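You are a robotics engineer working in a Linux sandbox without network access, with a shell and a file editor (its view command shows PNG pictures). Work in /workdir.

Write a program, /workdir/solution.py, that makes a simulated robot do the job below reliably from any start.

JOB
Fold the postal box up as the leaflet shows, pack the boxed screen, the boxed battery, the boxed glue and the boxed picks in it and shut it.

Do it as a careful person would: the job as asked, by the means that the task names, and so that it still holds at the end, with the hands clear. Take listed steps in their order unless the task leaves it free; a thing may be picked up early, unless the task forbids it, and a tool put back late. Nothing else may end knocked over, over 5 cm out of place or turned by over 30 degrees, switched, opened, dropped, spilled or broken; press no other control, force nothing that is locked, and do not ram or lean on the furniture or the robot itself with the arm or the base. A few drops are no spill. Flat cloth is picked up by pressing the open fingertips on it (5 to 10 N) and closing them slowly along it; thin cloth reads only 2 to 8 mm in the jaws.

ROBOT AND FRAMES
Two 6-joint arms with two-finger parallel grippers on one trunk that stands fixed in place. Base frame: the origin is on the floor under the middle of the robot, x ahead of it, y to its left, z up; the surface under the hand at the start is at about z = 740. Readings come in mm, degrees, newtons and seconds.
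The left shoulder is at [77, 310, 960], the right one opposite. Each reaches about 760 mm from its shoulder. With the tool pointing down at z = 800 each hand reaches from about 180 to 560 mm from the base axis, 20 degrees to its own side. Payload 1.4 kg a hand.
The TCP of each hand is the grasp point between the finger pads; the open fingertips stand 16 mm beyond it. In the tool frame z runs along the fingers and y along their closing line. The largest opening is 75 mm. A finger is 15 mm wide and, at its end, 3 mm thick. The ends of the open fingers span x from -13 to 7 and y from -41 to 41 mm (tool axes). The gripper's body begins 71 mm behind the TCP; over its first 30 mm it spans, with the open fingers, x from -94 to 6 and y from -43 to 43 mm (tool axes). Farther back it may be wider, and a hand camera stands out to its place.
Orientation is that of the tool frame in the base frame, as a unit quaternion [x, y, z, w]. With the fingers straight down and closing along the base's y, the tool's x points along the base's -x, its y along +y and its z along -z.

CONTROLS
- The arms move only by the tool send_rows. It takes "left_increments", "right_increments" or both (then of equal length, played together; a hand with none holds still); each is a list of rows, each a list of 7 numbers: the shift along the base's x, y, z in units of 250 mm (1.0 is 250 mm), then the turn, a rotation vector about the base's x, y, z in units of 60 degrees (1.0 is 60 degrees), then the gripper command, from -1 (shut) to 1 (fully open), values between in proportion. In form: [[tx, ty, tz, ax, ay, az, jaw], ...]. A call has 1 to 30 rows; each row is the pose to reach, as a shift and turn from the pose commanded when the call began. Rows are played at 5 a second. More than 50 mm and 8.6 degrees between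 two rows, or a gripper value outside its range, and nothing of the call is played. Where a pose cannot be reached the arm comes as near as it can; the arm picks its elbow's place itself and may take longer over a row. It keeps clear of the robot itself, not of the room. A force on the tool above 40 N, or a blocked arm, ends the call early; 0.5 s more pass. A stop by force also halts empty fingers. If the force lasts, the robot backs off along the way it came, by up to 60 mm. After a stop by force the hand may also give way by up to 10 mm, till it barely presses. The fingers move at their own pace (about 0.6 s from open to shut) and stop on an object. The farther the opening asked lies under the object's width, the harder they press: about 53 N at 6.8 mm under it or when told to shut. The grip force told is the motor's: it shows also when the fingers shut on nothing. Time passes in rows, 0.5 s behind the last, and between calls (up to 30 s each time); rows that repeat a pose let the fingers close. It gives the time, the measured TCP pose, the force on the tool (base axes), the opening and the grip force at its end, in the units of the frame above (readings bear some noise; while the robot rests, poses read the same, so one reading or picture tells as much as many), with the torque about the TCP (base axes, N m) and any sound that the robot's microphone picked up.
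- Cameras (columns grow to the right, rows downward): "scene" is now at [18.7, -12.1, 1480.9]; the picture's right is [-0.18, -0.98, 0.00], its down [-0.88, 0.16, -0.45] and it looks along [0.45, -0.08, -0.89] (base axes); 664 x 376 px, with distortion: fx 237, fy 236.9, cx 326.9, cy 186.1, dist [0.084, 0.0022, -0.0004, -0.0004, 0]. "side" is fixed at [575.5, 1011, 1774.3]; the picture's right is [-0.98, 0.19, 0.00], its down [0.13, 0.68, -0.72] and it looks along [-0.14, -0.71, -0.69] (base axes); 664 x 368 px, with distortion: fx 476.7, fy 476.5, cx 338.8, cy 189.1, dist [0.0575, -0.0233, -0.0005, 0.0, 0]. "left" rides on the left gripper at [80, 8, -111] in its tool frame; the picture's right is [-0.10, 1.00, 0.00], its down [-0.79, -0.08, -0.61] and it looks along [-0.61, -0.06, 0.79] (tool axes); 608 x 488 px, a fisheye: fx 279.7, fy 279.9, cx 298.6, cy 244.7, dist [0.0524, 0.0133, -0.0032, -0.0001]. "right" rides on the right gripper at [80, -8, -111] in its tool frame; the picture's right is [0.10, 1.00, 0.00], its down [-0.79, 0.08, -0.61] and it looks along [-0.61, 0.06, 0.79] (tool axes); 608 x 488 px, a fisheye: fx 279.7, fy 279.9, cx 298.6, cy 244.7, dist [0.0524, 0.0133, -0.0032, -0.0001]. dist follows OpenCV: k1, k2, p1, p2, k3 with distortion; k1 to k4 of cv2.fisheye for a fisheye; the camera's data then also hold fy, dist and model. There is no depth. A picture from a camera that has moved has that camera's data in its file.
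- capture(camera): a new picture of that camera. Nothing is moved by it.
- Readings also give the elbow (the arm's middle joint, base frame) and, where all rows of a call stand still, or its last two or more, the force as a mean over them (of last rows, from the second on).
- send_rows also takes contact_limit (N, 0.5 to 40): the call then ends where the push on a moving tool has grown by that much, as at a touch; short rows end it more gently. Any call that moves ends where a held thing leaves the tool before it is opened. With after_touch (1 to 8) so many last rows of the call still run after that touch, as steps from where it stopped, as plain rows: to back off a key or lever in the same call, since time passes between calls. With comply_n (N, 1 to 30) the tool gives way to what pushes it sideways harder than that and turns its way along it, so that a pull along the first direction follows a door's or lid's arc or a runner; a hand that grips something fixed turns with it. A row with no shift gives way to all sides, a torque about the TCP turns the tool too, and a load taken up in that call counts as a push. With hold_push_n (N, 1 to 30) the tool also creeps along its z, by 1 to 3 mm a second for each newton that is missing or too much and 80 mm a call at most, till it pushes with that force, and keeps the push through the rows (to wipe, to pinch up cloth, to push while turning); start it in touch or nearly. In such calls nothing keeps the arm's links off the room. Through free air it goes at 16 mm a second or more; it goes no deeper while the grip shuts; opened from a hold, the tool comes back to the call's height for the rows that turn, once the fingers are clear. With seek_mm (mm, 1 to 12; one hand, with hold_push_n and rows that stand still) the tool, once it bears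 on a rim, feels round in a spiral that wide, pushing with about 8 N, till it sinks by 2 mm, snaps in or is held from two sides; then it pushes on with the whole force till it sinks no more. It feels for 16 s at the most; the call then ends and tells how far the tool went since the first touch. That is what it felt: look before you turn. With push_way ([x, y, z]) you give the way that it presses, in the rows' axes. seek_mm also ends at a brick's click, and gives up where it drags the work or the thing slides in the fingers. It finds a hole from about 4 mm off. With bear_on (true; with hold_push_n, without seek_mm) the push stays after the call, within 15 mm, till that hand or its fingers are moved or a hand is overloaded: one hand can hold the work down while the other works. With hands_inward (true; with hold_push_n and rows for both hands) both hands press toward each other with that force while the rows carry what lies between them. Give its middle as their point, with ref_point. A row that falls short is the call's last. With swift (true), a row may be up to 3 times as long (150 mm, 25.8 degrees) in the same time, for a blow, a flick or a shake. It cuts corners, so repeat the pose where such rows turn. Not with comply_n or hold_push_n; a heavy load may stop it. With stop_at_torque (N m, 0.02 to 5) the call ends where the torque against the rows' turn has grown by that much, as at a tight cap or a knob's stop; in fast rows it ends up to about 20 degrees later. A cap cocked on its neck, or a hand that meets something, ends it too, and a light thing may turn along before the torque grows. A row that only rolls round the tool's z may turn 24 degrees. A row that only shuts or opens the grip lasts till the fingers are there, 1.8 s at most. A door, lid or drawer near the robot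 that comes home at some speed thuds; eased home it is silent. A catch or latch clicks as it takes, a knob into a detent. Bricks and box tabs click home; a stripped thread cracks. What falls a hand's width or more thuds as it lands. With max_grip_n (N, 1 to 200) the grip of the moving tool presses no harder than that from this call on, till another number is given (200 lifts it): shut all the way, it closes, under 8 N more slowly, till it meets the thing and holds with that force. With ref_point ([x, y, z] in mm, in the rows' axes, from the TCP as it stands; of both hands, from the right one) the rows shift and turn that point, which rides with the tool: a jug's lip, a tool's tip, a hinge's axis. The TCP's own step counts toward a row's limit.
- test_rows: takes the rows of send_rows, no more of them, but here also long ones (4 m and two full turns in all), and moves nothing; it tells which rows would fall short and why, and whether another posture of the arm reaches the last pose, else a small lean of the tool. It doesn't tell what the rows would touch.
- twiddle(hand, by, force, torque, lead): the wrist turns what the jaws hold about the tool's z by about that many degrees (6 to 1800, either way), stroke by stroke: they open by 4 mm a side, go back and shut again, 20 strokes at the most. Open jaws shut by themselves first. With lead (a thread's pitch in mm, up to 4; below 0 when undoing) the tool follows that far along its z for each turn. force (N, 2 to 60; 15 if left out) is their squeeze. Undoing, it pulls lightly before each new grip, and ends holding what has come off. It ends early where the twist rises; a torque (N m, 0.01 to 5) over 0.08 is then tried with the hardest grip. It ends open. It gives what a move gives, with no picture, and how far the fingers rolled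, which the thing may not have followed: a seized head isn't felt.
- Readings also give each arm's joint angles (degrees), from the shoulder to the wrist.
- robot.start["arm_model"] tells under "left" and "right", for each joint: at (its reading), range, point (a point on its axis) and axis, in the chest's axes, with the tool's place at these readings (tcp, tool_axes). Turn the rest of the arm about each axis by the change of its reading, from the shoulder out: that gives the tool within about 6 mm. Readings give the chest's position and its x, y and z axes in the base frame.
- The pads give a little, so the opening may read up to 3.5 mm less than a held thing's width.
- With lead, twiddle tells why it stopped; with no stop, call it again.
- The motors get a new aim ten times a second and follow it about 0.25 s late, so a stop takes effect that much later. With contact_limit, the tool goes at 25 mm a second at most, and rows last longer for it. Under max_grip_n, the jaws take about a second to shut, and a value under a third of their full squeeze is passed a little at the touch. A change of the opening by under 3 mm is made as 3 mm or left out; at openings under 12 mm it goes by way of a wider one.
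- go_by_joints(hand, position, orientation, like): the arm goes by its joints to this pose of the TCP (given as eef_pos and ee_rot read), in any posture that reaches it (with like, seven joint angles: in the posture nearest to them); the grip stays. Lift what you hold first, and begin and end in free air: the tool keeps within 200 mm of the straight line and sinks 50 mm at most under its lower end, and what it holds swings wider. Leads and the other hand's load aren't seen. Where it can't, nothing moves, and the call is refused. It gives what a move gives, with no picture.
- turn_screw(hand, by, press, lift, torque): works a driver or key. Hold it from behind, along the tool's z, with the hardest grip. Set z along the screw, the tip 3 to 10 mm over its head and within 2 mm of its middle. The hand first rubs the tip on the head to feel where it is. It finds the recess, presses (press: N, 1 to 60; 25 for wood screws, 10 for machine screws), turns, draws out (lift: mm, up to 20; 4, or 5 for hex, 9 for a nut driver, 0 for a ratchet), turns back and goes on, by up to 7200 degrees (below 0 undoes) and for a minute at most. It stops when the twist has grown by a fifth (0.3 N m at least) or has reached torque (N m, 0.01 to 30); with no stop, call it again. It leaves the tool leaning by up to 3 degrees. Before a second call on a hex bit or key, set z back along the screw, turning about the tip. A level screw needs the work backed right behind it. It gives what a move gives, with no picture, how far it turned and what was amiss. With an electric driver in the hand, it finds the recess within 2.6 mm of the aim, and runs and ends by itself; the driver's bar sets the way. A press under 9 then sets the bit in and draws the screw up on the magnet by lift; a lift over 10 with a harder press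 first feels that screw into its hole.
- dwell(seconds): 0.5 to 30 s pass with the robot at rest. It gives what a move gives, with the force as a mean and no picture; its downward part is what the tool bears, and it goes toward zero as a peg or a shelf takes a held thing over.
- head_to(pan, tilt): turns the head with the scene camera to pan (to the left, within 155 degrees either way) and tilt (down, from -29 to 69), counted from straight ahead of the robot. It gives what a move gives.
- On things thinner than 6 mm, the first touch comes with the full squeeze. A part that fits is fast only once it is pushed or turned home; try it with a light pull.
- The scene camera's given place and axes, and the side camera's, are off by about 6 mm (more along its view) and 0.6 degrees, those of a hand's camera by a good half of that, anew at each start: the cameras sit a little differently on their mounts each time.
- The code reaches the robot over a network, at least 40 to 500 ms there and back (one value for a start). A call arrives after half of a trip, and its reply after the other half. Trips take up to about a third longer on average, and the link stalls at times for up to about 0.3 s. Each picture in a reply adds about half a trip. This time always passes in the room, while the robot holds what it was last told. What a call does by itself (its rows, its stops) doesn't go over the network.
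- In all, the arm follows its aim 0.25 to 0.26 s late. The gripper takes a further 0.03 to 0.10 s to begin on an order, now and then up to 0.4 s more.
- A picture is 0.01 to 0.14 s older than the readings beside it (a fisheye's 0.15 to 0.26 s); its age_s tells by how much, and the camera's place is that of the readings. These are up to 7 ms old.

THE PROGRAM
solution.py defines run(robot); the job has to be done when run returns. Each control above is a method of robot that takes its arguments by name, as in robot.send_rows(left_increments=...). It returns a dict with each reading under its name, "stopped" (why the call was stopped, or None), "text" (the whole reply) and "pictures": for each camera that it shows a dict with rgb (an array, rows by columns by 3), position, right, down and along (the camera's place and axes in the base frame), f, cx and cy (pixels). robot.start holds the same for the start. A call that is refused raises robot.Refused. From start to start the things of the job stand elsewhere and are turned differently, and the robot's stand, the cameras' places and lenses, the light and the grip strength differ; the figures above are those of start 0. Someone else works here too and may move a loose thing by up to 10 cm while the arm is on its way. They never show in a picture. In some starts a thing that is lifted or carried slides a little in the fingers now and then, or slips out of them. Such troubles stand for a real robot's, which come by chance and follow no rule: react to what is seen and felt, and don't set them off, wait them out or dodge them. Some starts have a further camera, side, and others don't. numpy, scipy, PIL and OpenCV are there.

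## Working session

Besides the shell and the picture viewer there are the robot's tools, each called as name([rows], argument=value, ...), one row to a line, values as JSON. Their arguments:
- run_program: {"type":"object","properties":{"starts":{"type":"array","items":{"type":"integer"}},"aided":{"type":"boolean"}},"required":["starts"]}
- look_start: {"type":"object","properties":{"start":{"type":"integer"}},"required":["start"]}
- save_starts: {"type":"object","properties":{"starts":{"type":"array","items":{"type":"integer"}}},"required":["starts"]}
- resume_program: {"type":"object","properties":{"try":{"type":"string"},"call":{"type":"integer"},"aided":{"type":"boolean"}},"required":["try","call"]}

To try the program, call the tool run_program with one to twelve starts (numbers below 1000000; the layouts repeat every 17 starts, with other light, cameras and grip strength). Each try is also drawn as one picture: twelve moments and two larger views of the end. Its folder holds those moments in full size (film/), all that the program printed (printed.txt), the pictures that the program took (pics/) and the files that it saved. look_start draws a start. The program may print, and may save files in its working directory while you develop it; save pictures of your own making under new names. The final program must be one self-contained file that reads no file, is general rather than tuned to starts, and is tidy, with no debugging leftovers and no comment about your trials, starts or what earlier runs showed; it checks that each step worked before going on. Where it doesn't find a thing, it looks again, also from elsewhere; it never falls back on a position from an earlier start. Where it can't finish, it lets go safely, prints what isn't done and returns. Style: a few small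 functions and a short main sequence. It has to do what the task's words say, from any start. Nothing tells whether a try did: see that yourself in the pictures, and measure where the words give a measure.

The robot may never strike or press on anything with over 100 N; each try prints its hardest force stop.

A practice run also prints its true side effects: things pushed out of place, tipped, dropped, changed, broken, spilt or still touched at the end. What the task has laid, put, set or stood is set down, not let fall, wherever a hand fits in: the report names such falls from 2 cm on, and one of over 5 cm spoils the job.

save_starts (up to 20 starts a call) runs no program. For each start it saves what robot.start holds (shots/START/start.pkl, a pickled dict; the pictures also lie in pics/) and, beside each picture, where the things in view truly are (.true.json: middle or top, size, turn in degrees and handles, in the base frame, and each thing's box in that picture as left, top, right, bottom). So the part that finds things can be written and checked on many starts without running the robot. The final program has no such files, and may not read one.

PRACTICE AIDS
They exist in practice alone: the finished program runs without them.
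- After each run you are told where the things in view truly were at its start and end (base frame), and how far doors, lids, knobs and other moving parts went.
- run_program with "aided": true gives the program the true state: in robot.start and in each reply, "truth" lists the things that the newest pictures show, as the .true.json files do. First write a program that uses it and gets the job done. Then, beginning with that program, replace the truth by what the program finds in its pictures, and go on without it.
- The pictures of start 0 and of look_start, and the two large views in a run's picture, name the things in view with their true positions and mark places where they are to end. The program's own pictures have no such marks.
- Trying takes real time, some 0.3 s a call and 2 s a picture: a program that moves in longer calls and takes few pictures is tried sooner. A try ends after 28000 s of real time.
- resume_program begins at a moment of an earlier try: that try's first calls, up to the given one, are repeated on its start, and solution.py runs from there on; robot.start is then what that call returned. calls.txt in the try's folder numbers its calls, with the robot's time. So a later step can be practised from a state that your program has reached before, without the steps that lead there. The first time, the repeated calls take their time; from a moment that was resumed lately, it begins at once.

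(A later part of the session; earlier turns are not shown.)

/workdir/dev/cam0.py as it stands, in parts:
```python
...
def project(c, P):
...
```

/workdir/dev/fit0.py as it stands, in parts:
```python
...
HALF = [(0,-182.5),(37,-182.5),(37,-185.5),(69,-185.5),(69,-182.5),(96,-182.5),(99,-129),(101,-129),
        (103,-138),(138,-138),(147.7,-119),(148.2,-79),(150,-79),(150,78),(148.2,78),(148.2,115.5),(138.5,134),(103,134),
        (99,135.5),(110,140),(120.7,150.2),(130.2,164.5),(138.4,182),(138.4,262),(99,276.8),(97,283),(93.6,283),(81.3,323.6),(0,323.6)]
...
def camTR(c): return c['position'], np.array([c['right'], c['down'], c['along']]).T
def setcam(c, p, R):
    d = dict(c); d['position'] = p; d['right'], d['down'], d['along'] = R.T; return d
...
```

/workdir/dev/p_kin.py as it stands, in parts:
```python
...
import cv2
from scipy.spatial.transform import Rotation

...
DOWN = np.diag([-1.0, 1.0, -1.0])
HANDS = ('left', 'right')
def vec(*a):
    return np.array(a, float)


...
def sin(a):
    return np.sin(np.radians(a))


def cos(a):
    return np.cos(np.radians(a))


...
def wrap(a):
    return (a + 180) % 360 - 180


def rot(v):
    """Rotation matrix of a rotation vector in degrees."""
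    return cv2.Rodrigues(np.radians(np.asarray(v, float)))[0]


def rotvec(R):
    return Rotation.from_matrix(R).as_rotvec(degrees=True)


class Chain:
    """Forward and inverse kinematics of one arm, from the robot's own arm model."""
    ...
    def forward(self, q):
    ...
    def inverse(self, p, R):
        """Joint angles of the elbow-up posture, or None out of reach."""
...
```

View /tmp/a.png

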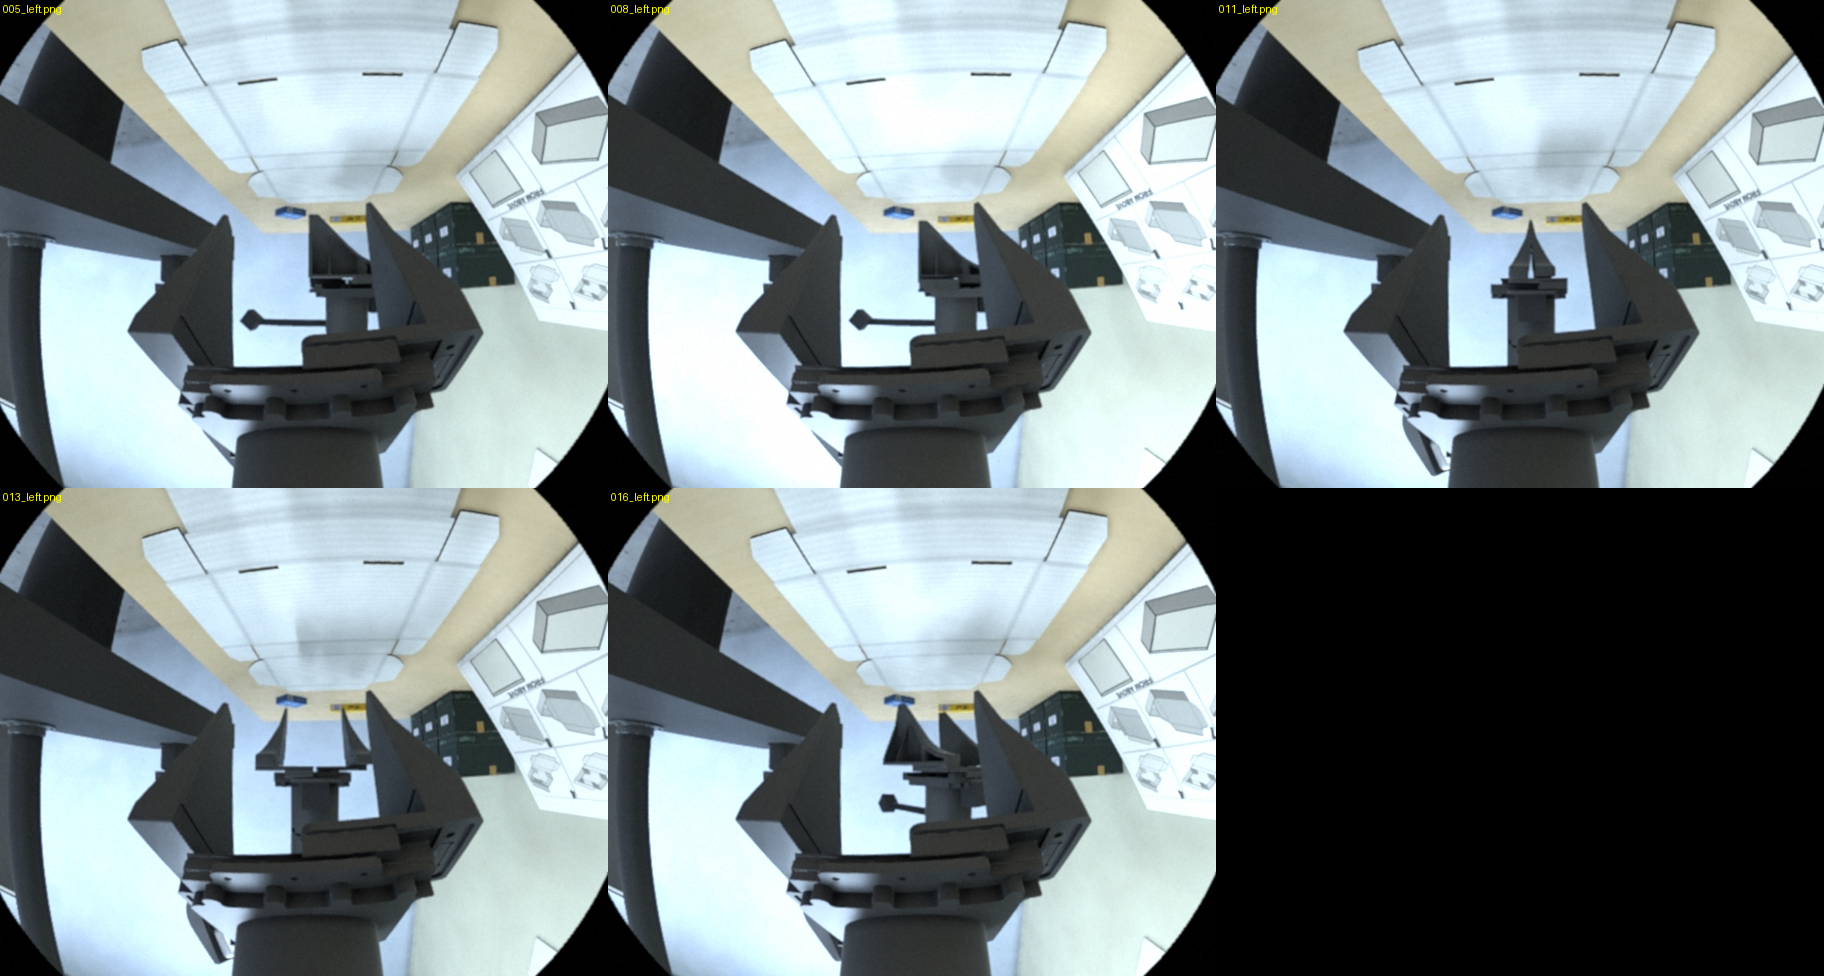

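```bash
cd /workdir/dev; python3 - <<'EOF'
from fit0 import *
st, log = pickle.load(open('../runs/004_start3/log.pkl','rb'))
o=[]
for k,(ax) in ((1,0),(2,1),(3,1)):
    e=log[k]; c=e['pic']; p=np.array(e['read']['right_eef_pos']); R=Rotation.from_quat(e['read']['right_ee_rot']).as_matrix()
    p0,R0=camTR(c); c=setcam(c,p0+vec(10,9,5),rot([2.6,3,0])@R0)
    res=0.4
    a,z=np.meshgrid(np.arange(-110,110,res),np.arange(-190,40,res))
    P=p+a[...,None]*R[:,ax]+z[...,None]*R[:,2]
    uv=project(c,P).astype(np.float32)
    im=cv2.remap(c['rgb'],uv[...,0],uv[...,1],cv2.INTER_CUBIC); im=(255*(im/255.)**0.6).astype(np.uint8)
    for x in range(-100,101,20): cv2.line(im,(int((x+110)/res),0),(int((x+110)/res),1000),(255,0,0) if x else (0,255,0),1)
    for y in range(-180,41,20): cv2.line(im,(0,int((y+190)/res)),(1000,int((y+190)/res)),(255,0,0) if y else (0,255,0),1)
    o.append(im)
cv2.imwrite('/tmp/a.png',np.hstack(o)[:,:,::-1])
EOF
```

```text
(no output)
```

View /tmp/a.png

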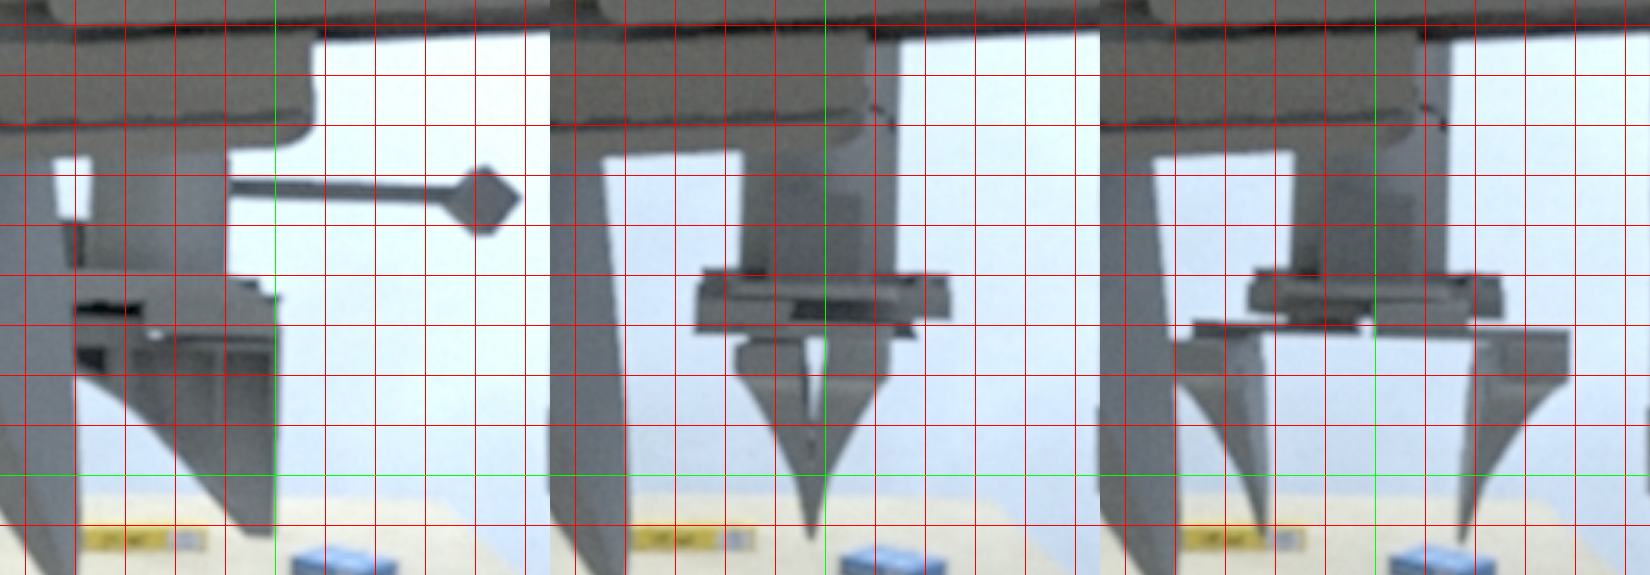

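```bash
cd /workdir/dev
cat > p_arm.py <<'EOF'


# ---------------------------------------------------------------- the arms

TIP = vec(0, 0, 16)
WRIST = vec(-44, 0, -166.3)


class Halt(Exception):
    """The job can't go on."""


class Arm:
    """One arm. Its poses are those of the fingertips, with the arm's estimated errors taken out."""
    # joint zeros (6), give under the arm's weight (4), camera shift (3) and turn (3)
    PRIOR = np.r_[np.zeros(6), 0.07, 0.07, 0.4, 0.4, np.zeros(6)]
    SPREAD = np.r_[[2.0] * 6, 0.03, 0.03, 0.2, 0.2, [3.0] * 3, [0.35] * 3]

    def __init__(self, start, hand):
        self.hand, self.side = hand, 1 if hand == 'left' else -1
        self.chain = Chain(start, hand)
        self.errors = self.PRIOR.copy()
        self.opening = 75.0
        self.read(start)
        self.aim = self.motors

    def read(self, reply):
        h = self.hand
        self.motors = np.array(reply[h + '_eef_pos']), Rotation.from_quat(reply[h + '_ee_rot']).as_matrix()
        self.joints = np.array(reply[h + '_joint angles'])[Chain.JOINTS]
        self.force = np.array(reply[h + '_contact_force'])
        self.width = reply[h + '_width']

    def weight_torques(self, q):
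        p, R, points, axes = self.chain.forward(q)
        wrist = p + R @ WRIST
        masses = [(1, (points[1] + points[2]) / 2, 1.4), (2, (points[2] + points[3]) / 2, 1.0),
                  (3, (points[3] + wrist) / 2, 0.45), (4, wrist + 20 * R[:, 2], 0.4), (5, wrist + 80 * R[:, 2], 0.7)]
        lever = [sum(m * (c - points[j]) for k, c, m in masses if k >= j) for j in range(6)]
        return (np.cross(lever, -0.00981 * Z) * axes).sum(1)

    def joint_errors(self, q, errors=None):
        e = self.errors if errors is None else errors
        return e[:6] + np.r_[0, e[6:10], 0] * self.weight_torques(q)

    def true_pose(self, motors, q, errors=None):
        p0, R0 = self.chain.forward(q)[:2]
        p1, R1 = self.chain.forward(q + self.joint_errors(q, errors))[:2]
        R = R1 @ R0.T @ motors[1]
        return motors[0] + p1 - p0 + R @ TIP, R

    @property
    def pose(self):
        return self.true_pose(self.motors, self.joints)

    @property
    def goal(self):
        """The pose last asked for."""
        q = self.chain.inverse(*self.aim)
        return self.true_pose(self.aim, self.joints if q is None else q)

    def margin(self, p, R):
        q = self.chain.inverse(p - R @ TIP, R)
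        if q is None:
            return -99.0
        q = q - self.joint_errors(q)
        return np.minimum(q - self.chain.limits[:, 0], self.chain.limits[:, 1] - q).min()

    def motor_pose(self, p, R):
        if self.margin(p, R) < 0.3:
            raise Halt(f'the {self.hand} hand cannot reach {np.round(p)}')
        q = self.chain.inverse(p - R @ TIP, R)
        return self.chain.forward(q - self.joint_errors(q))[:2]

    def rows(self, poses):
        rows, (p0, R0) = [], self.aim
        for p, R, opening in poses:
            p, R = self.motor_pose(p, R)
            rows.append([float(v) for v in np.r_[(p - p0) / 250, rotvec(R @ R0.T) / 60, opening / 37.5 - 1]])
        return rows


def blend(a, b, t):
    return a[0] + (b[0] - a[0]) * t, rot(rotvec(b[1] @ a[1].T) * t) @ a[1]


class Rig:
    """Both arms and the cameras."""

    def __init__(self, robot):
        self.robot = robot
        self.left, self.right = self.arms = [Arm(robot.start, h) for h in HANDS]
        self.scene_errors = np.zeros(6)

    def take(self, reply):
        for arm in self.arms:
            arm.read(reply)
        return reply

    def move(self, ways, step=35.0, rest=0, **options):
        """Lead each arm in ways through its list of (place, turn[, opening]); return why it stopped early, if so."""
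        tracks = {arm: [] for arm in ways}
        at = {arm: arm.goal for arm in ways}
        for k in range(max(map(len, ways.values()))):
            to = {arm: way[min(k, len(way) - 1)] for arm, way in ways.items()}
            turns = {a: np.linalg.norm(rotvec(to[a][1] @ at[a][1].T)) for a in ways}
            n = max(max(np.linalg.norm(to[a][0] - at[a][0]) / step, turns[a] / min(7.5, step)) for a in ways)
            n = max(1, int(np.ceil(n)))
            for arm in ways:
                was = arm.opening
                arm.opening = to[arm][2] if len(to[arm]) > 2 else was
                tracks[arm] += [(*blend(at[arm], to[arm], i / n), was + (arm.opening - was) * i / n)
                                for i in range(1, n + 1)]
            at = to
        tracks = {arm: t + t[-1:] * rest for arm, t in tracks.items()}
        total = len(tracks[next(iter(ways))])
        size = int(np.ceil(total / np.ceil(total / 30)))
        for k in range(0, total, size):
            stopped = self.play({arm: t[k:k + size] for arm, t in tracks.items()}, options)
            if stopped:
                return stopped
        return None

    def play(self, tracks, options):
        rows = {arm.hand + '_increments': arm.rows(t) for arm, t in tracks.items()}
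        reply = self.take(self.robot.send_rows(**rows, **options))
        for arm, t in tracks.items():
            arm.aim = arm.motors if reply['stopped'] else arm.motor_pose(*t[-1][:2])
        return reply['stopped']

    def settle(self, arm, p, R, within=1.0, tries=3):
        """Bring the hand to a pose in free air, making up for what its joints' friction leaves."""
        self.move({arm: [(p, R)]})
        for _ in range(tries):
            miss = p - arm.pose[0]
            if np.linalg.norm(miss) < within:
                break
            self.move({arm: [(arm.goal[0] + 0.8 * miss, R)]})

    def look(self, arm=None):
        name = arm.hand if arm else 'scene'
        return View(self.robot.capture(camera=name)['pictures'][name], self, arm)


# ---------------------------------------------------------------- the cameras

class View:
    """A picture with its camera's place."""

    def __init__(self, picture, rig, arm):
        self.data, self.rgb, self.arm = picture, picture['rgb'], arm
        self.given = np.array(picture['position']), np.array([picture[k] for k in ('right', 'down', 'along')]).T
        if arm:
            self.motors, self.joints, self.width = arm.motors, arm.joints, arm.width
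        self.place, self.axes = self.camera(arm.errors if arm else rig.scene_errors)

    def camera(self, errors):
        place, axes = self.given
        if not self.arm:
            return place + errors[:3], rot(errors[3:]) @ axes
        p0, R0 = self.motors
        p, R = self.arm.true_pose(self.motors, self.joints, errors)
        return p + R @ (R0.T @ (place - p0) - TIP + errors[10:13]), R @ rot(errors[13:]) @ R0.T @ axes

    def project(self, points, camera=None):
        place, axes = camera or (self.place, self.axes)
        x, y, z = np.moveaxis((points - place) @ axes, -1, 0)
        c, k = self.data, self.data['dist']
        if c['model'] == 'fisheye':
            r = np.hypot(x, y) + 1e-9
            t = np.arctan2(r, z)
            s = t * np.polyval([k[3], k[2], k[1], k[0], 1], t * t) / r
            u, v = x * s, y * s
        else:
            x, y = x / z, y / z
            r2 = x * x + y * y
            s = np.polyval([k[4], k[1], k[0], 1], r2)
            u = x * s + 2 * k[2] * x * y + k[3] * (r2 + 2 * x * x)
            v = y * s + 2 * k[3] * x * y + k[2] * (r2 + 2 * y * y)
        return np.stack([c['cx'] + c['f'] * u, c['cy'] + c['fy'] * v], -1)

    def sample(self, image, points):
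        uv = self.project(points).astype(np.float32)
        return cv2.remap(image, uv[..., 0], uv[..., 1], cv2.INTER_LINEAR)

    def from_above(self, x, y, z):
        """The picture laid onto the level plane z, with rows along x and columns along y."""
        return self.sample(self.rgb, np.stack(np.broadcast_arrays(x[:, None], y[None], z), -1)).astype(np.float32)
EOF
cat > p_blank.py <<'EOF'


# ---------------------------------------------------------------- finding the blank

TABLE = 740.0
CARD = 3.0
# half of the flat blank's outline in its own frame: x across, y toward the lid, origin in the floor's middle
OUTLINE = np.array([
    (0, -182.5), (37, -182.5), (37, -185.5), (69, -185.5), (69, -182.5), (96, -182.5), (99.2, -129), (101, -129),
    (103, -138), (138, -138), (147.7, -119), (148.2, -79), (150, -79), (150, 78), (148.2, 78), (148.2, 115.5),
    (138.4, 134), (103, 134), (99, 135.5), (110, 140), (120.7, 150.2), (130, 164.5), (138.1, 182), (138.1, 262),
    (99, 276.8), (97, 283), (93.6, 283), (81.3, 324), (0, 324)])


def placed(points, spot):
    """Points of the box's frame in the base frame; spot is the floor's x, y and turn."""
    return points @ rot(Z * spot[2]).T + vec(spot[0], spot[1], TABLE)


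def outline_samples(step=6.0):
    points, normals = [], []
    for a, b in zip(OUTLINE, OUTLINE[1:]):
        length = np.linalg.norm(b - a)
        t = (b - a) / length
        for d in np.arange(3, length - 2.9, step) if length > 10 else []:
            for s in (1, -1):
                points.append([s * (a[0] + t[0] * d), a[1] + t[1] * d, CARD])
                normals.append([s * t[1], -t[0], 0])
    return np.array(points), np.array(normals)


def card_map(rgb, wood):
    """1 where the picture is bright and bluer than the table, 0 on the table."""
    rgb = rgb + 1
    tint = np.log(rgb[..., 2] / rgb[..., 0]) - np.log(wood[2] / wood[0])
    return np.clip((tint - 0.1) / 0.15, 0, 1) * (rgb[..., 2] > wood[2])


def search_blank(view):
    """The blank's rough spot and how well it matches."""
    res = 4.0
    x, y = np.arange(-60, 900, res), np.arange(-640, 640, res)
    top = view.from_above(x, y, TABLE + CARD)
    near = top[(x > 300) & (x < 600)].reshape(-1, 3) + 1
    warmth = near[:, 0] / near[:, 2] * (near[:, 1] > np.median(near[:, 1]) * 0.7)
    wood = np.median(near[warmth > np.percentile(warmth, 60)], 0)
    card = card_map(top, wood).astype(np.float32)
    shape = np.vstack([OUTLINE, OUTLINE[::-1] * [-1, 1]]) - [0, 70]
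    best = (-1, None)
    for turn in range(0, 360, 4):
        inside = np.zeros((151, 151), np.uint8)
        corners = shape @ rot(Z * turn)[:2, :2].T / res + 75
        cv2.fillPoly(inside, [np.round(corners[:, ::-1]).astype(np.int32)], 1)
        rim = cv2.dilate(inside, np.ones((9, 9))) - inside
        score = cv2.matchTemplate(card, (inside / inside.sum() - rim / rim.sum()).astype(np.float32), cv2.TM_CCORR)
        i, j = np.unravel_index(score.argmax(), score.shape)
        if score[i, j] > best[0]:
            best = score[i, j], vec(x[i + 75] + 70 * sin(turn), y[j + 75] - 70 * cos(turn), wrap(turn))
    return best


def find_edges(view, points, normals, reach, camera=None):
    """Where the card's bright face ends near each outline point: the points found, their pixels and normals."""
    rgb = view.rgb.astype(np.float32)
    blue = cv2.GaussianBlur(rgb[..., 2], (0, 0), 0.7)
    light = cv2.GaussianBlur(rgb.max(2), (0, 0), 1.5)
    dark = cv2.morphologyEx((light < 0.42 * np.percentile(light, 90)).astype(np.uint8), cv2.MORPH_OPEN, np.ones((4, 4)))
    blue[cv2.dilate(dark, np.ones((9, 9))) > 0] = np.nan
    uv = view.project(points, camera)
    along = view.project(points + np.cross(normals, Z), camera) - uv
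    n = along[:, ::-1] * [-1, 1] / np.linalg.norm(along, axis=1)[:, None]
    n *= np.sign(((view.project(points + normals, camera) - uv) * n).sum(1))[:, None]
    s = np.arange(-reach - 1, reach + 1.01, 0.5)
    line = (uv[:, None] + s[:, None] * n[:, None]).astype(np.float32)
    profile = cv2.remap(blue, line[..., 0], line[..., 1], cv2.INTER_LINEAR, borderValue=np.nan)
    drop = np.nan_to_num(profile[:, :-2] - profile[:, 2:])
    i, k = np.arange(len(uv)), drop[:, 1:-1].argmax(1) + 1
    a, b, c = drop[i, k - 1], drop[i, k], drop[i, k + 1]
    ok = (b > 5) & (a > 0) & (c > 0) & (b >= a) & (b >= c)
    shift = s[k + 1] + 0.25 * (a - c) / np.minimum(a - 2 * b + c, -1e-6)
    return ok, (uv + shift[:, None] * n)[ok], n[ok]


def match_outline(view, spot, reaches):
    """Fit the camera's place to the flat blank at spot; return the outline points seen, their pixels and normals."""
    points, normals = outline_samples()
    world, facing, x = placed(points, spot), normals @ rot(Z * spot[2]).T, np.zeros(6)
    camera = lambda x: (view.place + x[:3], rot(x[3:]) @ view.axes)
    for reach in reaches:
        ok, uv, n = find_edges(view, world, facing, reach, camera(x))
        miss = lambda x: ((view.project(world[ok], camera(x)) - uv) * n).sum(1)
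        x = least_squares(lambda x: np.r_[miss(x), x[:3] / 30, x[3:] / 6], x, loss='cauchy', f_scale=reach / 5).x
    good = np.abs(miss(x)) < 1.0
    return points[ok][good], uv[good], n[good]


def fit_spot(view, spot):
    points, uv, n = match_outline(view, spot, (6, 4, 3, 2))
    return least_squares(lambda s: ((view.project(placed(points, s)) - uv) * n).sum(1), spot).x


def find_fingertips(view):
    """Pixels of the two open fingertips, or None for one that doesn't stand out."""
    found = []
    for u0, v0 in ((226, 210), (372, 210)):
        patch = view.rgb[v0 - 30:v0 + 25, u0 - 28:u0 + 28].astype(np.float32).mean(2)
        patch = cv2.resize(patch, None, fx=4, fy=4, interpolation=cv2.INTER_CUBIC)
        dark, light = np.percentile(patch, [4, 55])
        labels = cv2.connectedComponents((patch < (dark + light) / 2).astype(np.uint8))[1]
        v, u = np.nonzero(labels == np.bincount(labels[-1][labels[-1] > 0], minlength=1).argmax())
        clear = light > 2 * dark and v.min() > 8
        found.append(vec(u0 - 28.4 + u[v <= v.min() + 8].mean() / 4, v0 - 30.5 + v.min() / 4) if clear else None)
    return found


def calibrate(rig, spot, scene, views):
    """Fit the errors of both arms and of the scene camera, and the blank's spot, to pictures of the blank."""
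    seen = [(v, *match_outline(v, spot, (26, 16, 8, 4, 3) if v.arm else (6, 4, 3, 2))) for v in [scene] + views]
    seen = [s for s in seen if len(s[1]) > 50]
    tips = [(v, s, uv) for v in views if v.width > 70 for s, uv in zip((-1, 1), find_fingertips(v)) if uv is not None]
    prior = np.r_[Arm.PRIOR, Arm.PRIOR, np.zeros(6), spot]
    spread = np.r_[Arm.SPREAD, Arm.SPREAD, [7.0] * 3, [0.6] * 3, 30, 30, 10]

    def misses(x):
        errors = {rig.left: x[:16], rig.right: x[16:32], None: x[32:38]}
        out = [(x - prior) / spread]
        for v, points, uv, n in seen:
            miss = ((v.project(placed(points, x[38:]), v.camera(errors[v.arm])) - uv) * n).sum(1)
            out.append(miss * np.sqrt((8 if v.arm else 40) / len(miss)))
        for v, s, uv in tips:
            p, R = v.arm.true_pose(v.motors, v.joints, errors[v.arm])
            out.append((v.project(p + R @ vec(5.5, 38.8 * s, 0), v.camera(errors[v.arm])) - uv) / 0.8)
        return np.concatenate(out)

    fit = least_squares(misses, prior, x_scale=spread, max_nfev=12)
    rig.left.errors, rig.right.errors, rig.scene_errors = fit.x[:16], fit.x[16:32], fit.x[32:38]
    return fit.x[38:], np.sqrt(2 * fit.cost / (8 * len(seen))), len(seen)


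def tool(heading, lean=0.0, toward=0.0):
    """Fingers down with the hand's camera looking along heading, then leaned so that they point toward a heading."""
    return rot(lean * vec(sin(toward), -cos(toward), 0)) @ rot(Z * heading) @ DOWN


def parked(arm):
    return vec(270, 470 * arm.side, 990), tool(20 * arm.side)


def survey(rig, arm, spot):
    """Pictures of the blank by one hand's camera from several postures."""
    s, views = arm.side, []
    x = np.clip(spot[0] - 30, 330, 400)
    for dx, y, z, heading, lean, toward, opening in (
            (0, 130, 850, -60, 0, 0, 75), (0, 60, 820, -130, 30, -40, 75), (30, -60, 820, -110, 25, -100, 0),
            (30, -20, 820, -30, 25, 0, 0), (-30, -40, 820, 40, 20, -90, 0), (-20, 70, 810, 0, 20, 170, 0)):
        rig.move({arm: [(vec(x + dx, y * s, z), tool(heading * s, lean, toward * s), opening)]}, rest=2)
        views.append(rig.look(arm))
    rig.move({arm: [(vec(300, 250 * s, 950), tool(0)), parked(arm)]})
    return views


def find_blank(rig):
    rig.move({arm: [parked(arm)] for arm in rig.arms})
    rig.take(rig.robot.head_to(pan=0, tilt=60))
    scene = rig.look()
    score, spot = search_blank(scene)
    spot = fit_spot(scene, spot)
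    views = survey(rig, rig.left, spot) + survey(rig, rig.right, spot)
    result = calibrate(rig, spot, scene, views)
    print('blank', score, spot, result, '\n', rig.left.errors, '\n', rig.right.errors, '\n', rig.scene_errors)
    return result[0]
EOF
sed -i 's/^from scipy.spatial.transform import Rotation/from scipy.optimize import least_squares\nfrom scipy.spatial.transform import Rotation/' p_kin.py
cat > d_dev.py <<'EOF'


# ================================================================ development harness
import sys, pickle, base64, traceback, time
np.set_printoptions(precision=1, suppress=True, linewidth=220)
SHORT = {'back wall': 'B', 'lid': 'L', 'right lid wing': 'Wr', 'left lid wing': 'Wl', 'right back ear': 'EBr', 'left back ear': 'EBl', 'lid flap': 'FL',
         'right side': 'Sr', 'left side': 'Sl', 'front wall': 'F', 'right front ear': 'EFr', 'left front ear': 'EFl', 'wall top': 'T', 'inner wall': 'I'}

class Tap:
    """Counts and logs the calls."""
    def __init__(self, robot, n=0):
        self.r, self.n, self.start, self.Refused = robot, n, robot.start, robot.Refused
        self.views = []; self.truth = None; self.last = None
    def __getattr__(self, name):
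        def call(**kw):
            rep = getattr(self.r, name)(**kw); self.n += 1
            if name == 'capture': self.truth = rep.get('truth')
            elif name != 'test_rows':
                self.last = rep
                if rep.get('stopped'): print(f'   [{self.n}] stopped:', rep['stopped'][:150])
                for k in rep:
                    if 'sound' in k or 'heard' in k or 'micro' in k or 'short' in k or 'note' in k: print(f'   [{self.n}]', k, rep[k])
            return rep
        return call

def truth_line(truth):
    if not truth: return ''
    a = {SHORT[t['name'][11:]]: t['now'] for t in truth if 'now' in t}
    b = [f"box {t['centre']} {t['yaw']:.0f} tilt {t['tilt']}" for t in truth if t['name'] == 'postal box']
    return ' '.join(b) + ' ' + ' '.join(f'{k}={a[k]:.0f}' for k in sorted(a))

_look = Rig.look
def look(self, arm=None):
    v = _look(self, arm)
    if isinstance(self.robot, Tap):
        ok, buf = cv2.imencode('.png', v.rgb)
        self.robot.views.append(dict(n=self.robot.n, hand=arm.hand if arm else None, png=buf.tobytes(), data={k: x for k, x in v.data.items() if k != 'rgb'},
                                 place=v.place, axes=v.axes, truth=self.robot.truth, read=self.robot.last and {k: x for k, x in self.robot.last.items() if k not in ('pictures', 'truth', 'text')},
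                                 errors=[a.errors for a in self.arms] + [self.scene_errors]))
    return v
Rig.look = look

def snap(rig, tag, *arms, side=False):
    """Pictures for the log, with the truth."""
    seen = {}
    if side:
        try: rig.robot.capture(camera='side'); seen.update({t['name']: t for t in rig.robot.truth or []})
        except rig.robot.Refused: pass
    for a in arms or [None]:
        rig.look(a); seen.update({t['name']: t for t in rig.robot.truth or []})
    print(f'[{rig.robot.n}] {tag}:', truth_line(list(seen.values())))
    return seen

def mark(rig, name, state):
    robot = rig.robot; rig.robot = None
    open(f'ck_{name}.pkl', 'wb').write(pickle.dumps((robot.n, freeze(state))))
    rig.robot = robot
    print(f'[{robot.n}] checkpoint {name}')

def freeze(o, memo=None):
    memo = {} if memo is None else memo
    if id(o) in memo: return memo[id(o)]
    if type(o).__name__ in ('Rig', 'Arm', 'Chain', 'Job', 'Box'):
        d = memo[id(o)] = {'__cls__': type(o).__name__}
        d.update({k: freeze(v, memo) for k, v in o.__dict__.items()}); return d
    if type(o).__name__ == 'View': return None
    if isinstance(o, (list, tuple)): return type(o)(freeze(v, memo) for v in o)
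    if isinstance(o, dict): return {k: freeze(v, memo) for k, v in o.items()}
    return o

def thaw(o, memo=None):
    memo = {} if memo is None else memo
    if id(o) in memo: return memo[id(o)]
    if isinstance(o, dict) and '__cls__' in o:
        x = memo[id(o)] = object.__new__(globals()[o['__cls__']])
        x.__dict__.update({k: thaw(v, memo) for k, v in o.items() if k != '__cls__'}); return x
    if isinstance(o, (list, tuple)): return type(o)(thaw(v, memo) for v in o)
    if isinstance(o, dict): return {k: thaw(v, memo) for k, v in o.items()}
    return o

def run(robot):
    old = sys.stdout; sys.stdout = open('log.txt', 'w')
    n, state = (0, None) if not CHECKPOINT else pickle.loads(base64.b64decode(CHECKPOINT))
    tap = Tap(robot, n)
    try:
        main(tap, thaw(state))
    except Exception:
        traceback.print_exc(file=sys.stdout)
    finally:
        sys.stdout.close(); sys.stdout = old
        pickle.dump(tap.views, open('views.pkl', 'wb'))
EOF
cat > build.py <<'EOF'
#!/usr/bin/env python3
"""build.py exp.py [run_dir checkpoint_name] -> ../solution.py"""
import sys, base64, pickle, os
os.chdir('/workdir/dev')
parts = [p for p in open('PARTS').read().split()]
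src = ''.join(open(p).read() for p in parts) + open('d_dev.py').read() + '\n' + open(sys.argv[1]).read()
ck = ''
if len(sys.argv) > 2:
    raw = open(f'/workdir/runs/{sys.argv[2]}/ck_{sys.argv[3]}.pkl', 'rb').read()
    ck = base64.b64encode(raw).decode(); print('resume try', sys.argv[2], 'call', pickle.loads(raw)[0])
src += f'\nCHECKPOINT = {ck!r}\n'
compile(src, 'solution.py', 'exec')
open('/workdir/solution.py', 'w').write(src)
open('/workdir/dev/lib.py', 'w').write(''.join(open(p).read() for p in parts) + open('d_dev.py').read())
EOF
echo p_kin.py p_arm.py p_blank.py > PARTS
cat > e1.py <<'EOF'
def main(robot, state):
    rig = Rig(robot)
    t = time.process_time()
    spot = find_blank(rig)
    print('cpu', time.process_time() - t)
    snap(rig, 'start')
    mark(rig, 'cal', (rig, spot))
    for arm in rig.arms:
        s = arm.side
        rig.move({arm: [(vec(300, 250 * s, 950), tool(0))]})
        for p, R in ((vec(0, 0, 0), tool(-40 * s)), (vec(-70, 0, 0), tool(-90 * s, 30, 0)), (vec(60, 60*s, 0), tool(0, 30, -90 * s))):
            p = p + vec(spot[0], spot[1], 743)
            if arm.margin(p, R) < 3: continue
            rig.move({arm: [(p + Z * 30, R, 0), (p + Z * 10, R)]})
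            rig.move({arm: [(p - Z * 12, R)]}, step=3, contact_limit=3)
            print(arm.hand, 'touch', arm.pose[0] - p, arm.force)
            rig.move({arm: [(p + Z * 30, R)]})
        rig.move({arm: [(vec(300, 250 * s, 950), tool(0)), parked(arm)]})
EOF
python3 build.py e1.py && python3 - <<'EOF'
from lib import *
import json
for s in range(17):
    st=pickle.load(open(f'../shots/{s}/start.pkl','rb'))
    class R: start=st
    rig=Rig(R); v=View(st['pictures']['scene'],rig,None)
    t=[t for t in json.load(open(f'../shots/{s}/pics/000_scene.true.json'))['things'] if t['name']=='postal box'][0]
    sc,sp=search_blank(v)
    # table edge
    x=np.arange(60,900,2.);y=np.arange(-300,300,10.)
    top=v.from_above(x,y,740)+1; w=np.log(top[...,0]/top[...,2]); w=w>0.5*(np.percentile(w,90)+np.percentile(w,15))
    e=x[w.argmax(0)]
    print(s,round(float(sc),2),fit_spot(v,sp)-vec(*t['centre'][:2],t['yaw']),t['centre'][:2],t['yaw'],'edge',np.median(e[:20]),np.median(e[-20:]))
EOF
```

```text
0 0.88 [13.  10.6  0.6] [357.0, -19.0] 159.0 edge 436.0 196.0
1 0.81 [ 6.8 -1.1 -0.3] [433.0, 34.0] 155.0 edge 192.0 196.0
2 0.82 [ 2.2 -7.2 -0.3] [372.0, 58.0] -169.0 edge 189.0 192.0
3 0.82 [12.9  8.5  0. ] [392.0, 3.0] -178.0 edge 200.0 199.0
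4 0.89 [12.2  9.6 -0.3] [442.0, 70.0] 1.0 edge 196.0 200.0
5 0.89 [-2.1 -0.7  0. ] [404.0, 89.0] 147.0 edge 234.0 234.0
6 0.82 [-1.7  6.5  1.1] [397.0, -106.0] 23.0 edge 232.0 230.0
7 0.79 [14.  -4.7  0.2] [439.0, 46.0] -12.0 edge 200.0 200.0
8 0.77 [-4.   2.5 -0.3] [386.0, 2.0] -158.0 edge 182.0 186.0
9 0.85 [ 1.1 -8.5  0.8] [461.0, 23.0] -1.0 edge 280.0 278.0
10 0.85 [-4.4  0.2  0.7] [482.0, 70.0] 164.0 edge 274.0 274.0
11 0.7 [10.5 -6.1  0.1] [404.0, -71.0] -24.0 edge 242.0 240.0
12 0.91 [ 1.3 -7.5  0.6] [336.0, -44.0] 9.0 edge 188.0 423.0
13 0.93 [-0.3  5.5 -0.4] [371.0, -100.0] -4.0 edge 510.0 236.0
14 0.84 [ 7.  10.8 -0.7] [385.0, -125.0] 20.0 edge 196.0 196.0
15 0.94 [ 2.3 -0.8 -0.9] [455.0, -5.0] 16.0 edge 278.0 543.0
16 0.6 [ 3.  -1.6 -0.1] [445.0, -3.0] -20.0 edge 283.0 284.0
```

run_program(starts=[3], aided=true)

```text
start 3: the program ran to its end; ended at 118 s after 52 calls; force stops 0; side effects: none; picture: runs/005_start3/film.png
truly, at the start (base frame, mm): postal box middle [392.0, 3.0, 741.0], turned -178.0 degrees; boxed screen middle [368.0, 476.0, 749.0], turned -108.0 degrees; postal box inside top [392.0, 1.0, 743.0], turned -178.0 degrees; boxed battery middle [463.0, 255.0, 749.0], turned -101.0 degrees; boxed glue middle [468.0, -470.0, 750.0], turned 94.0 degrees; boxed picks middle [319.0, -384.0, 748.0], turned 47.0 degrees; postal box right back ear middle [270.0, -106.0, 741.0], turned to 0.0 degrees (shut 90.0, open 0.0); postal box right lid wing middle [283.0, -210.0, 741.0], turned to 0.0 degrees (shut 90.0, open 0.0); postal box back wall middle [395.0, -103.0, 741.0], turned to -0.0 degrees (shut 90.0, open 0.0); postal box lid middle [399.0, -203.0, 741.0], turned to 0.0 degrees (shut 90.0, open 0.0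); postal box right side middle [266.0, -1.0, 741.0], turned to 0.0 degrees (shut 90.0, open 0.0); postal box lid flap middle [402.0, -299.0, 741.0], turned to 0.0 degrees (shut 90.0, open 0.0); postal box left lid wing middle [514.0, -202.0, 741.0], turned to 0.0 degrees (shut 90.0, open 0.0); postal box left back ear middle [521.0, -98.0, 741.0], turned to 0.0 degrees (shut 90.0, open 0.0); postal box right front ear middle [262.0, 106.0, 741.0], turned to -0.0 degrees (shut 90.0, open 0.0); postal box left side middle [517.0, 7.0, 741.0], turned to 0.0 degrees (shut 90.0, open 0.0)
truly, at the end (base frame, mm): postal box middle [393.0, 3.0, 742.0], turned -178.0 degrees; boxed screen middle [368.0, 476.0, 749.0], turned -108.0 degrees; postal box inside top [393.0, 1.0, 743.0], turned -178.0 degrees; boxed battery middle [463.0, 255.0, 749.0], turned -101.0 degrees; boxed glue middle [468.0, -470.0, 750.0], turned 94.0 degrees; boxed picks middle [319.0, -384.0, 748.0], turned 47.0 degrees; postal box lid flap middle [403.0, -299.0, 741.0], turned to 0.0 degrees (shut 90.0, open 0.0); postal box right lid wing middle [284.0, -210.0, 742.0], turned to 0.0 degrees (shut 90.0, open 0.0); postal box lid middle [399.0, -203.0, 741.0], turned to -0.0 degrees (shut 90.0, open 0.0); postal box inner wall middle [387.0, 163.0, 742.0], turned to -0.0 degrees (shut 90.0, open 0.0); postal box wall top middle [388.0, 136.0, 742.0], turned to -0.0 degrees (shut 90.0, open 0.0); postal box right front ear middle [264.0, 106.0, 742.0], turned to -0.0 degrees (shut 90.0, open 0.0)
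truly, parts that move: postal box right back ear turns from 90 (shut) to 0 (open) degrees: 0 at the start, 0 to 0 on the way, 0 at the end; postal box right lid wing turns from 90 (shut) to 0 (open) degrees: 0 at the start, 0 to 0 on the way, 0 at the end; postal box back wall turns from 90 (shut) to 0 (open) degrees: -0 at the start, -0 to -0 on the way, 0 at the end; postal box lid turns from 90 (shut) to 0 (open) degrees: 0 at the start, 0 to 0 on the way, -0 at the end; postal box right side turns from 90 (shut) to 0 (open) degrees: 0 at the start, 0 to 0 on the way, 0 at the end; postal box lid flap turns from 90 (shut) to 0 (open) degrees: 0 at the start, 0 to 0 on the way, 0 at the end; postal box left lid wing turns from 90 (shut) to 0 (open) degrees: 0 at the start, 0 to 0 on the way, 0 at the end; postal box left back ear turns from 90 (shut) to 0 (open) degrees: 0 at the start, 0 to 0 on the way, 0 at the end
```

```bash
cd /workdir/runs/005_start3; cat log.txt | grep -v stopped; cd /workdir/dev; python3 - <<'EOF'
from lib import *
# top views of the whole table for some starts: leaflet foot etc.
o=[]
for s in (0,6,10,12,9,14):
    st=pickle.load(open(f'../shots/{s}/start.pkl','rb'))
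    class R: start=st
    rig=Rig(R); v=View(st['pictures']['scene'],rig,None)
    x=np.arange(950,100,-2.5);y=np.arange(750,-750,-2.5)
    im=v.from_above(x,y,740).astype(np.uint8)
    for X in range(200,901,100): cv2.line(im,(0,int((950-X)/2.5)),(1000,int((950-X)/2.5)),(255,0,0) if X!=500 else (0,255,0),1)
    cv2.line(im,(300,0),(300,400),(0,255,0),1)
    o.append(im)
cv2.imwrite('/tmp/a.png',np.vstack([np.hstack(o[:3]),np.hstack(o[3:])])[:,:,::-1])
EOF
```

```text
blank 0.85154694 [ 405.3    9.8 -177.8] (array([ 381.7,   12.8, -176. ]), np.float64(1.289710504592753), 13) 
 [-2.3 -0.6  0.7  3.3 -0.8 -1.3  0.1  0.1  0.5  0.3 -1.3  0.2 -3.2  0.   0.2 -0.6] 
 [ 1.8 -2.2  1.3 -1.8  0.1  1.   0.1  0.1  0.6  0.5 -1.6 -0.2  4.   0.  -0.1  0.1] 
 [-9.5 -0.8 -4.2 -0.4  0.7  1.4]
cpu 4.098166229
[30] start: box [392.0, 3.0, 741.0] -178 tilt 0 EFr=-0 FL=0 I=0 L=0 T=-0 Wr=0
[30] checkpoint cal
left touch [-1.3 -1.   0.9] [ 1.8 -2.8  2.6]
left touch [0.3 1.8 4.8] [-0.7 -1.1  0.9]
left touch [-0.6 -0.1 -0.4] [-0.9 -0.6  3.1]
right touch [ 0.6 -2.   2.4] [-1.2 -0.7  0.2]
right touch [-0.3 -0.   5.3] [0.1 0.4 1.1]
right touch [ 1.3 -1.6  1.4] [-0.2 -0.8  1.6]
```

View /tmp/a.png

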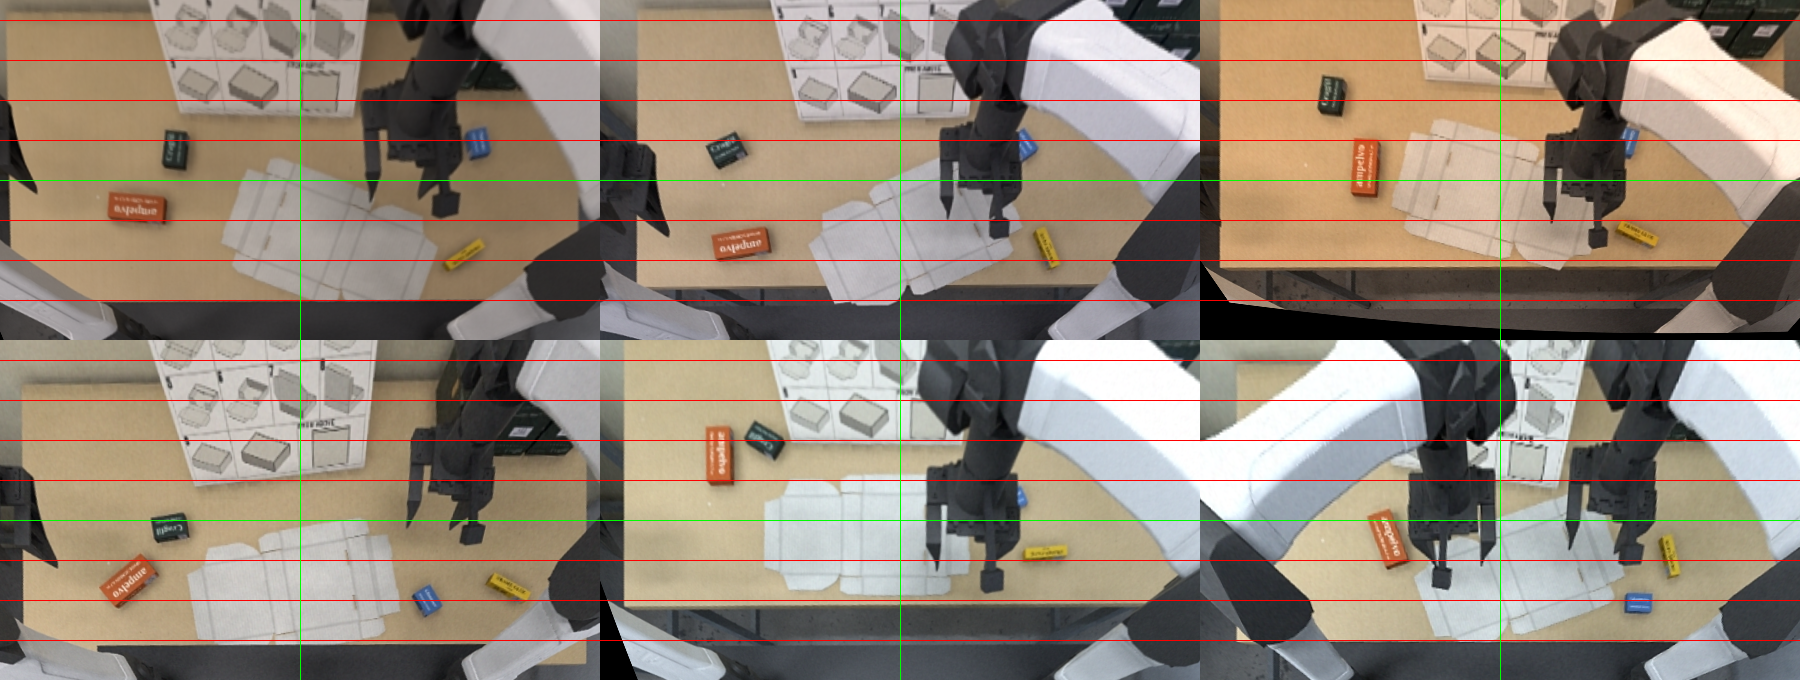

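```bash
cd /workdir/dev; cat > off.py <<'EOF'
from lib import *
import lib
def load(run):
    s = int(run.split('start')[1].split('_')[0]) % 17
    st = pickle.load(open(f'/workdir/shots/{s}/start.pkl', 'rb'))
    class R: start = st
    rig = Rig(R); out = []
    for e in pickle.load(open(f'/workdir/runs/{run}/views.pkl', 'rb')):
        if e['read']: rig.take(e['read'])
        rig.left.errors, rig.right.errors, rig.scene_errors = e['errors']
        pic = dict(e['data'], rgb=cv2.imdecode(np.frombuffer(e['png'], np.uint8), 1))
        v = View(pic, rig, getattr(rig, e['hand']) if e['hand'] else None); v.n = e['n']; v.truth = e['truth']
        out.append(v)
    return rig, out
def tile(ims, cols, path='/tmp/a.png'):
    H = max(i.shape[0] for i in ims); W = max(i.shape[1] for i in ims)
    m = np.zeros((H*((len(ims)+cols-1)//cols), W*cols, 3), np.uint8)
    for k, i in enumerate(ims): m[(k//cols)*H:(k//cols)*H+i.shape[0], (k%cols)*W:(k%cols)*W+i.shape[1]] = i
    cv2.imwrite(path, m[:, :, ::-1])
EOF
python3 - <<'EOF'
from off import *
np.set_printoptions(precision=2)
rig, vs = load('005_start3')
spot=vec(405.3,9.8,-177.8)
ims=[]
for v in vs[1:13]:
    p,uv,n=match_outline(v,spot,(26,16,8,4,3))
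    im=v.rgb.copy()
    for q in uv: cv2.circle(im,tuple(np.round(q).astype(int)),1,(255,0,0),-1)
    if v.width>70: print(find_fingertips(v))
    ims.append(cv2.resize(im,None,fx=0.7,fy=0.7,interpolation=cv2.INTER_AREA)); print(len(p),end=' ')
tile(ims,4)
EOF
```

```text
[array([224.48, 214.25]), array([368.87, 202.  ])]
112 [array([226.42, 208.5 ]), array([368.84, 202.  ])]
142 137 133 173 173 [array([220.09, 205.  ]), array([373.42, 217.  ])]
160 [array([224., 205.]), array([373.39, 217.  ])]
120 104 124 185 205 
```

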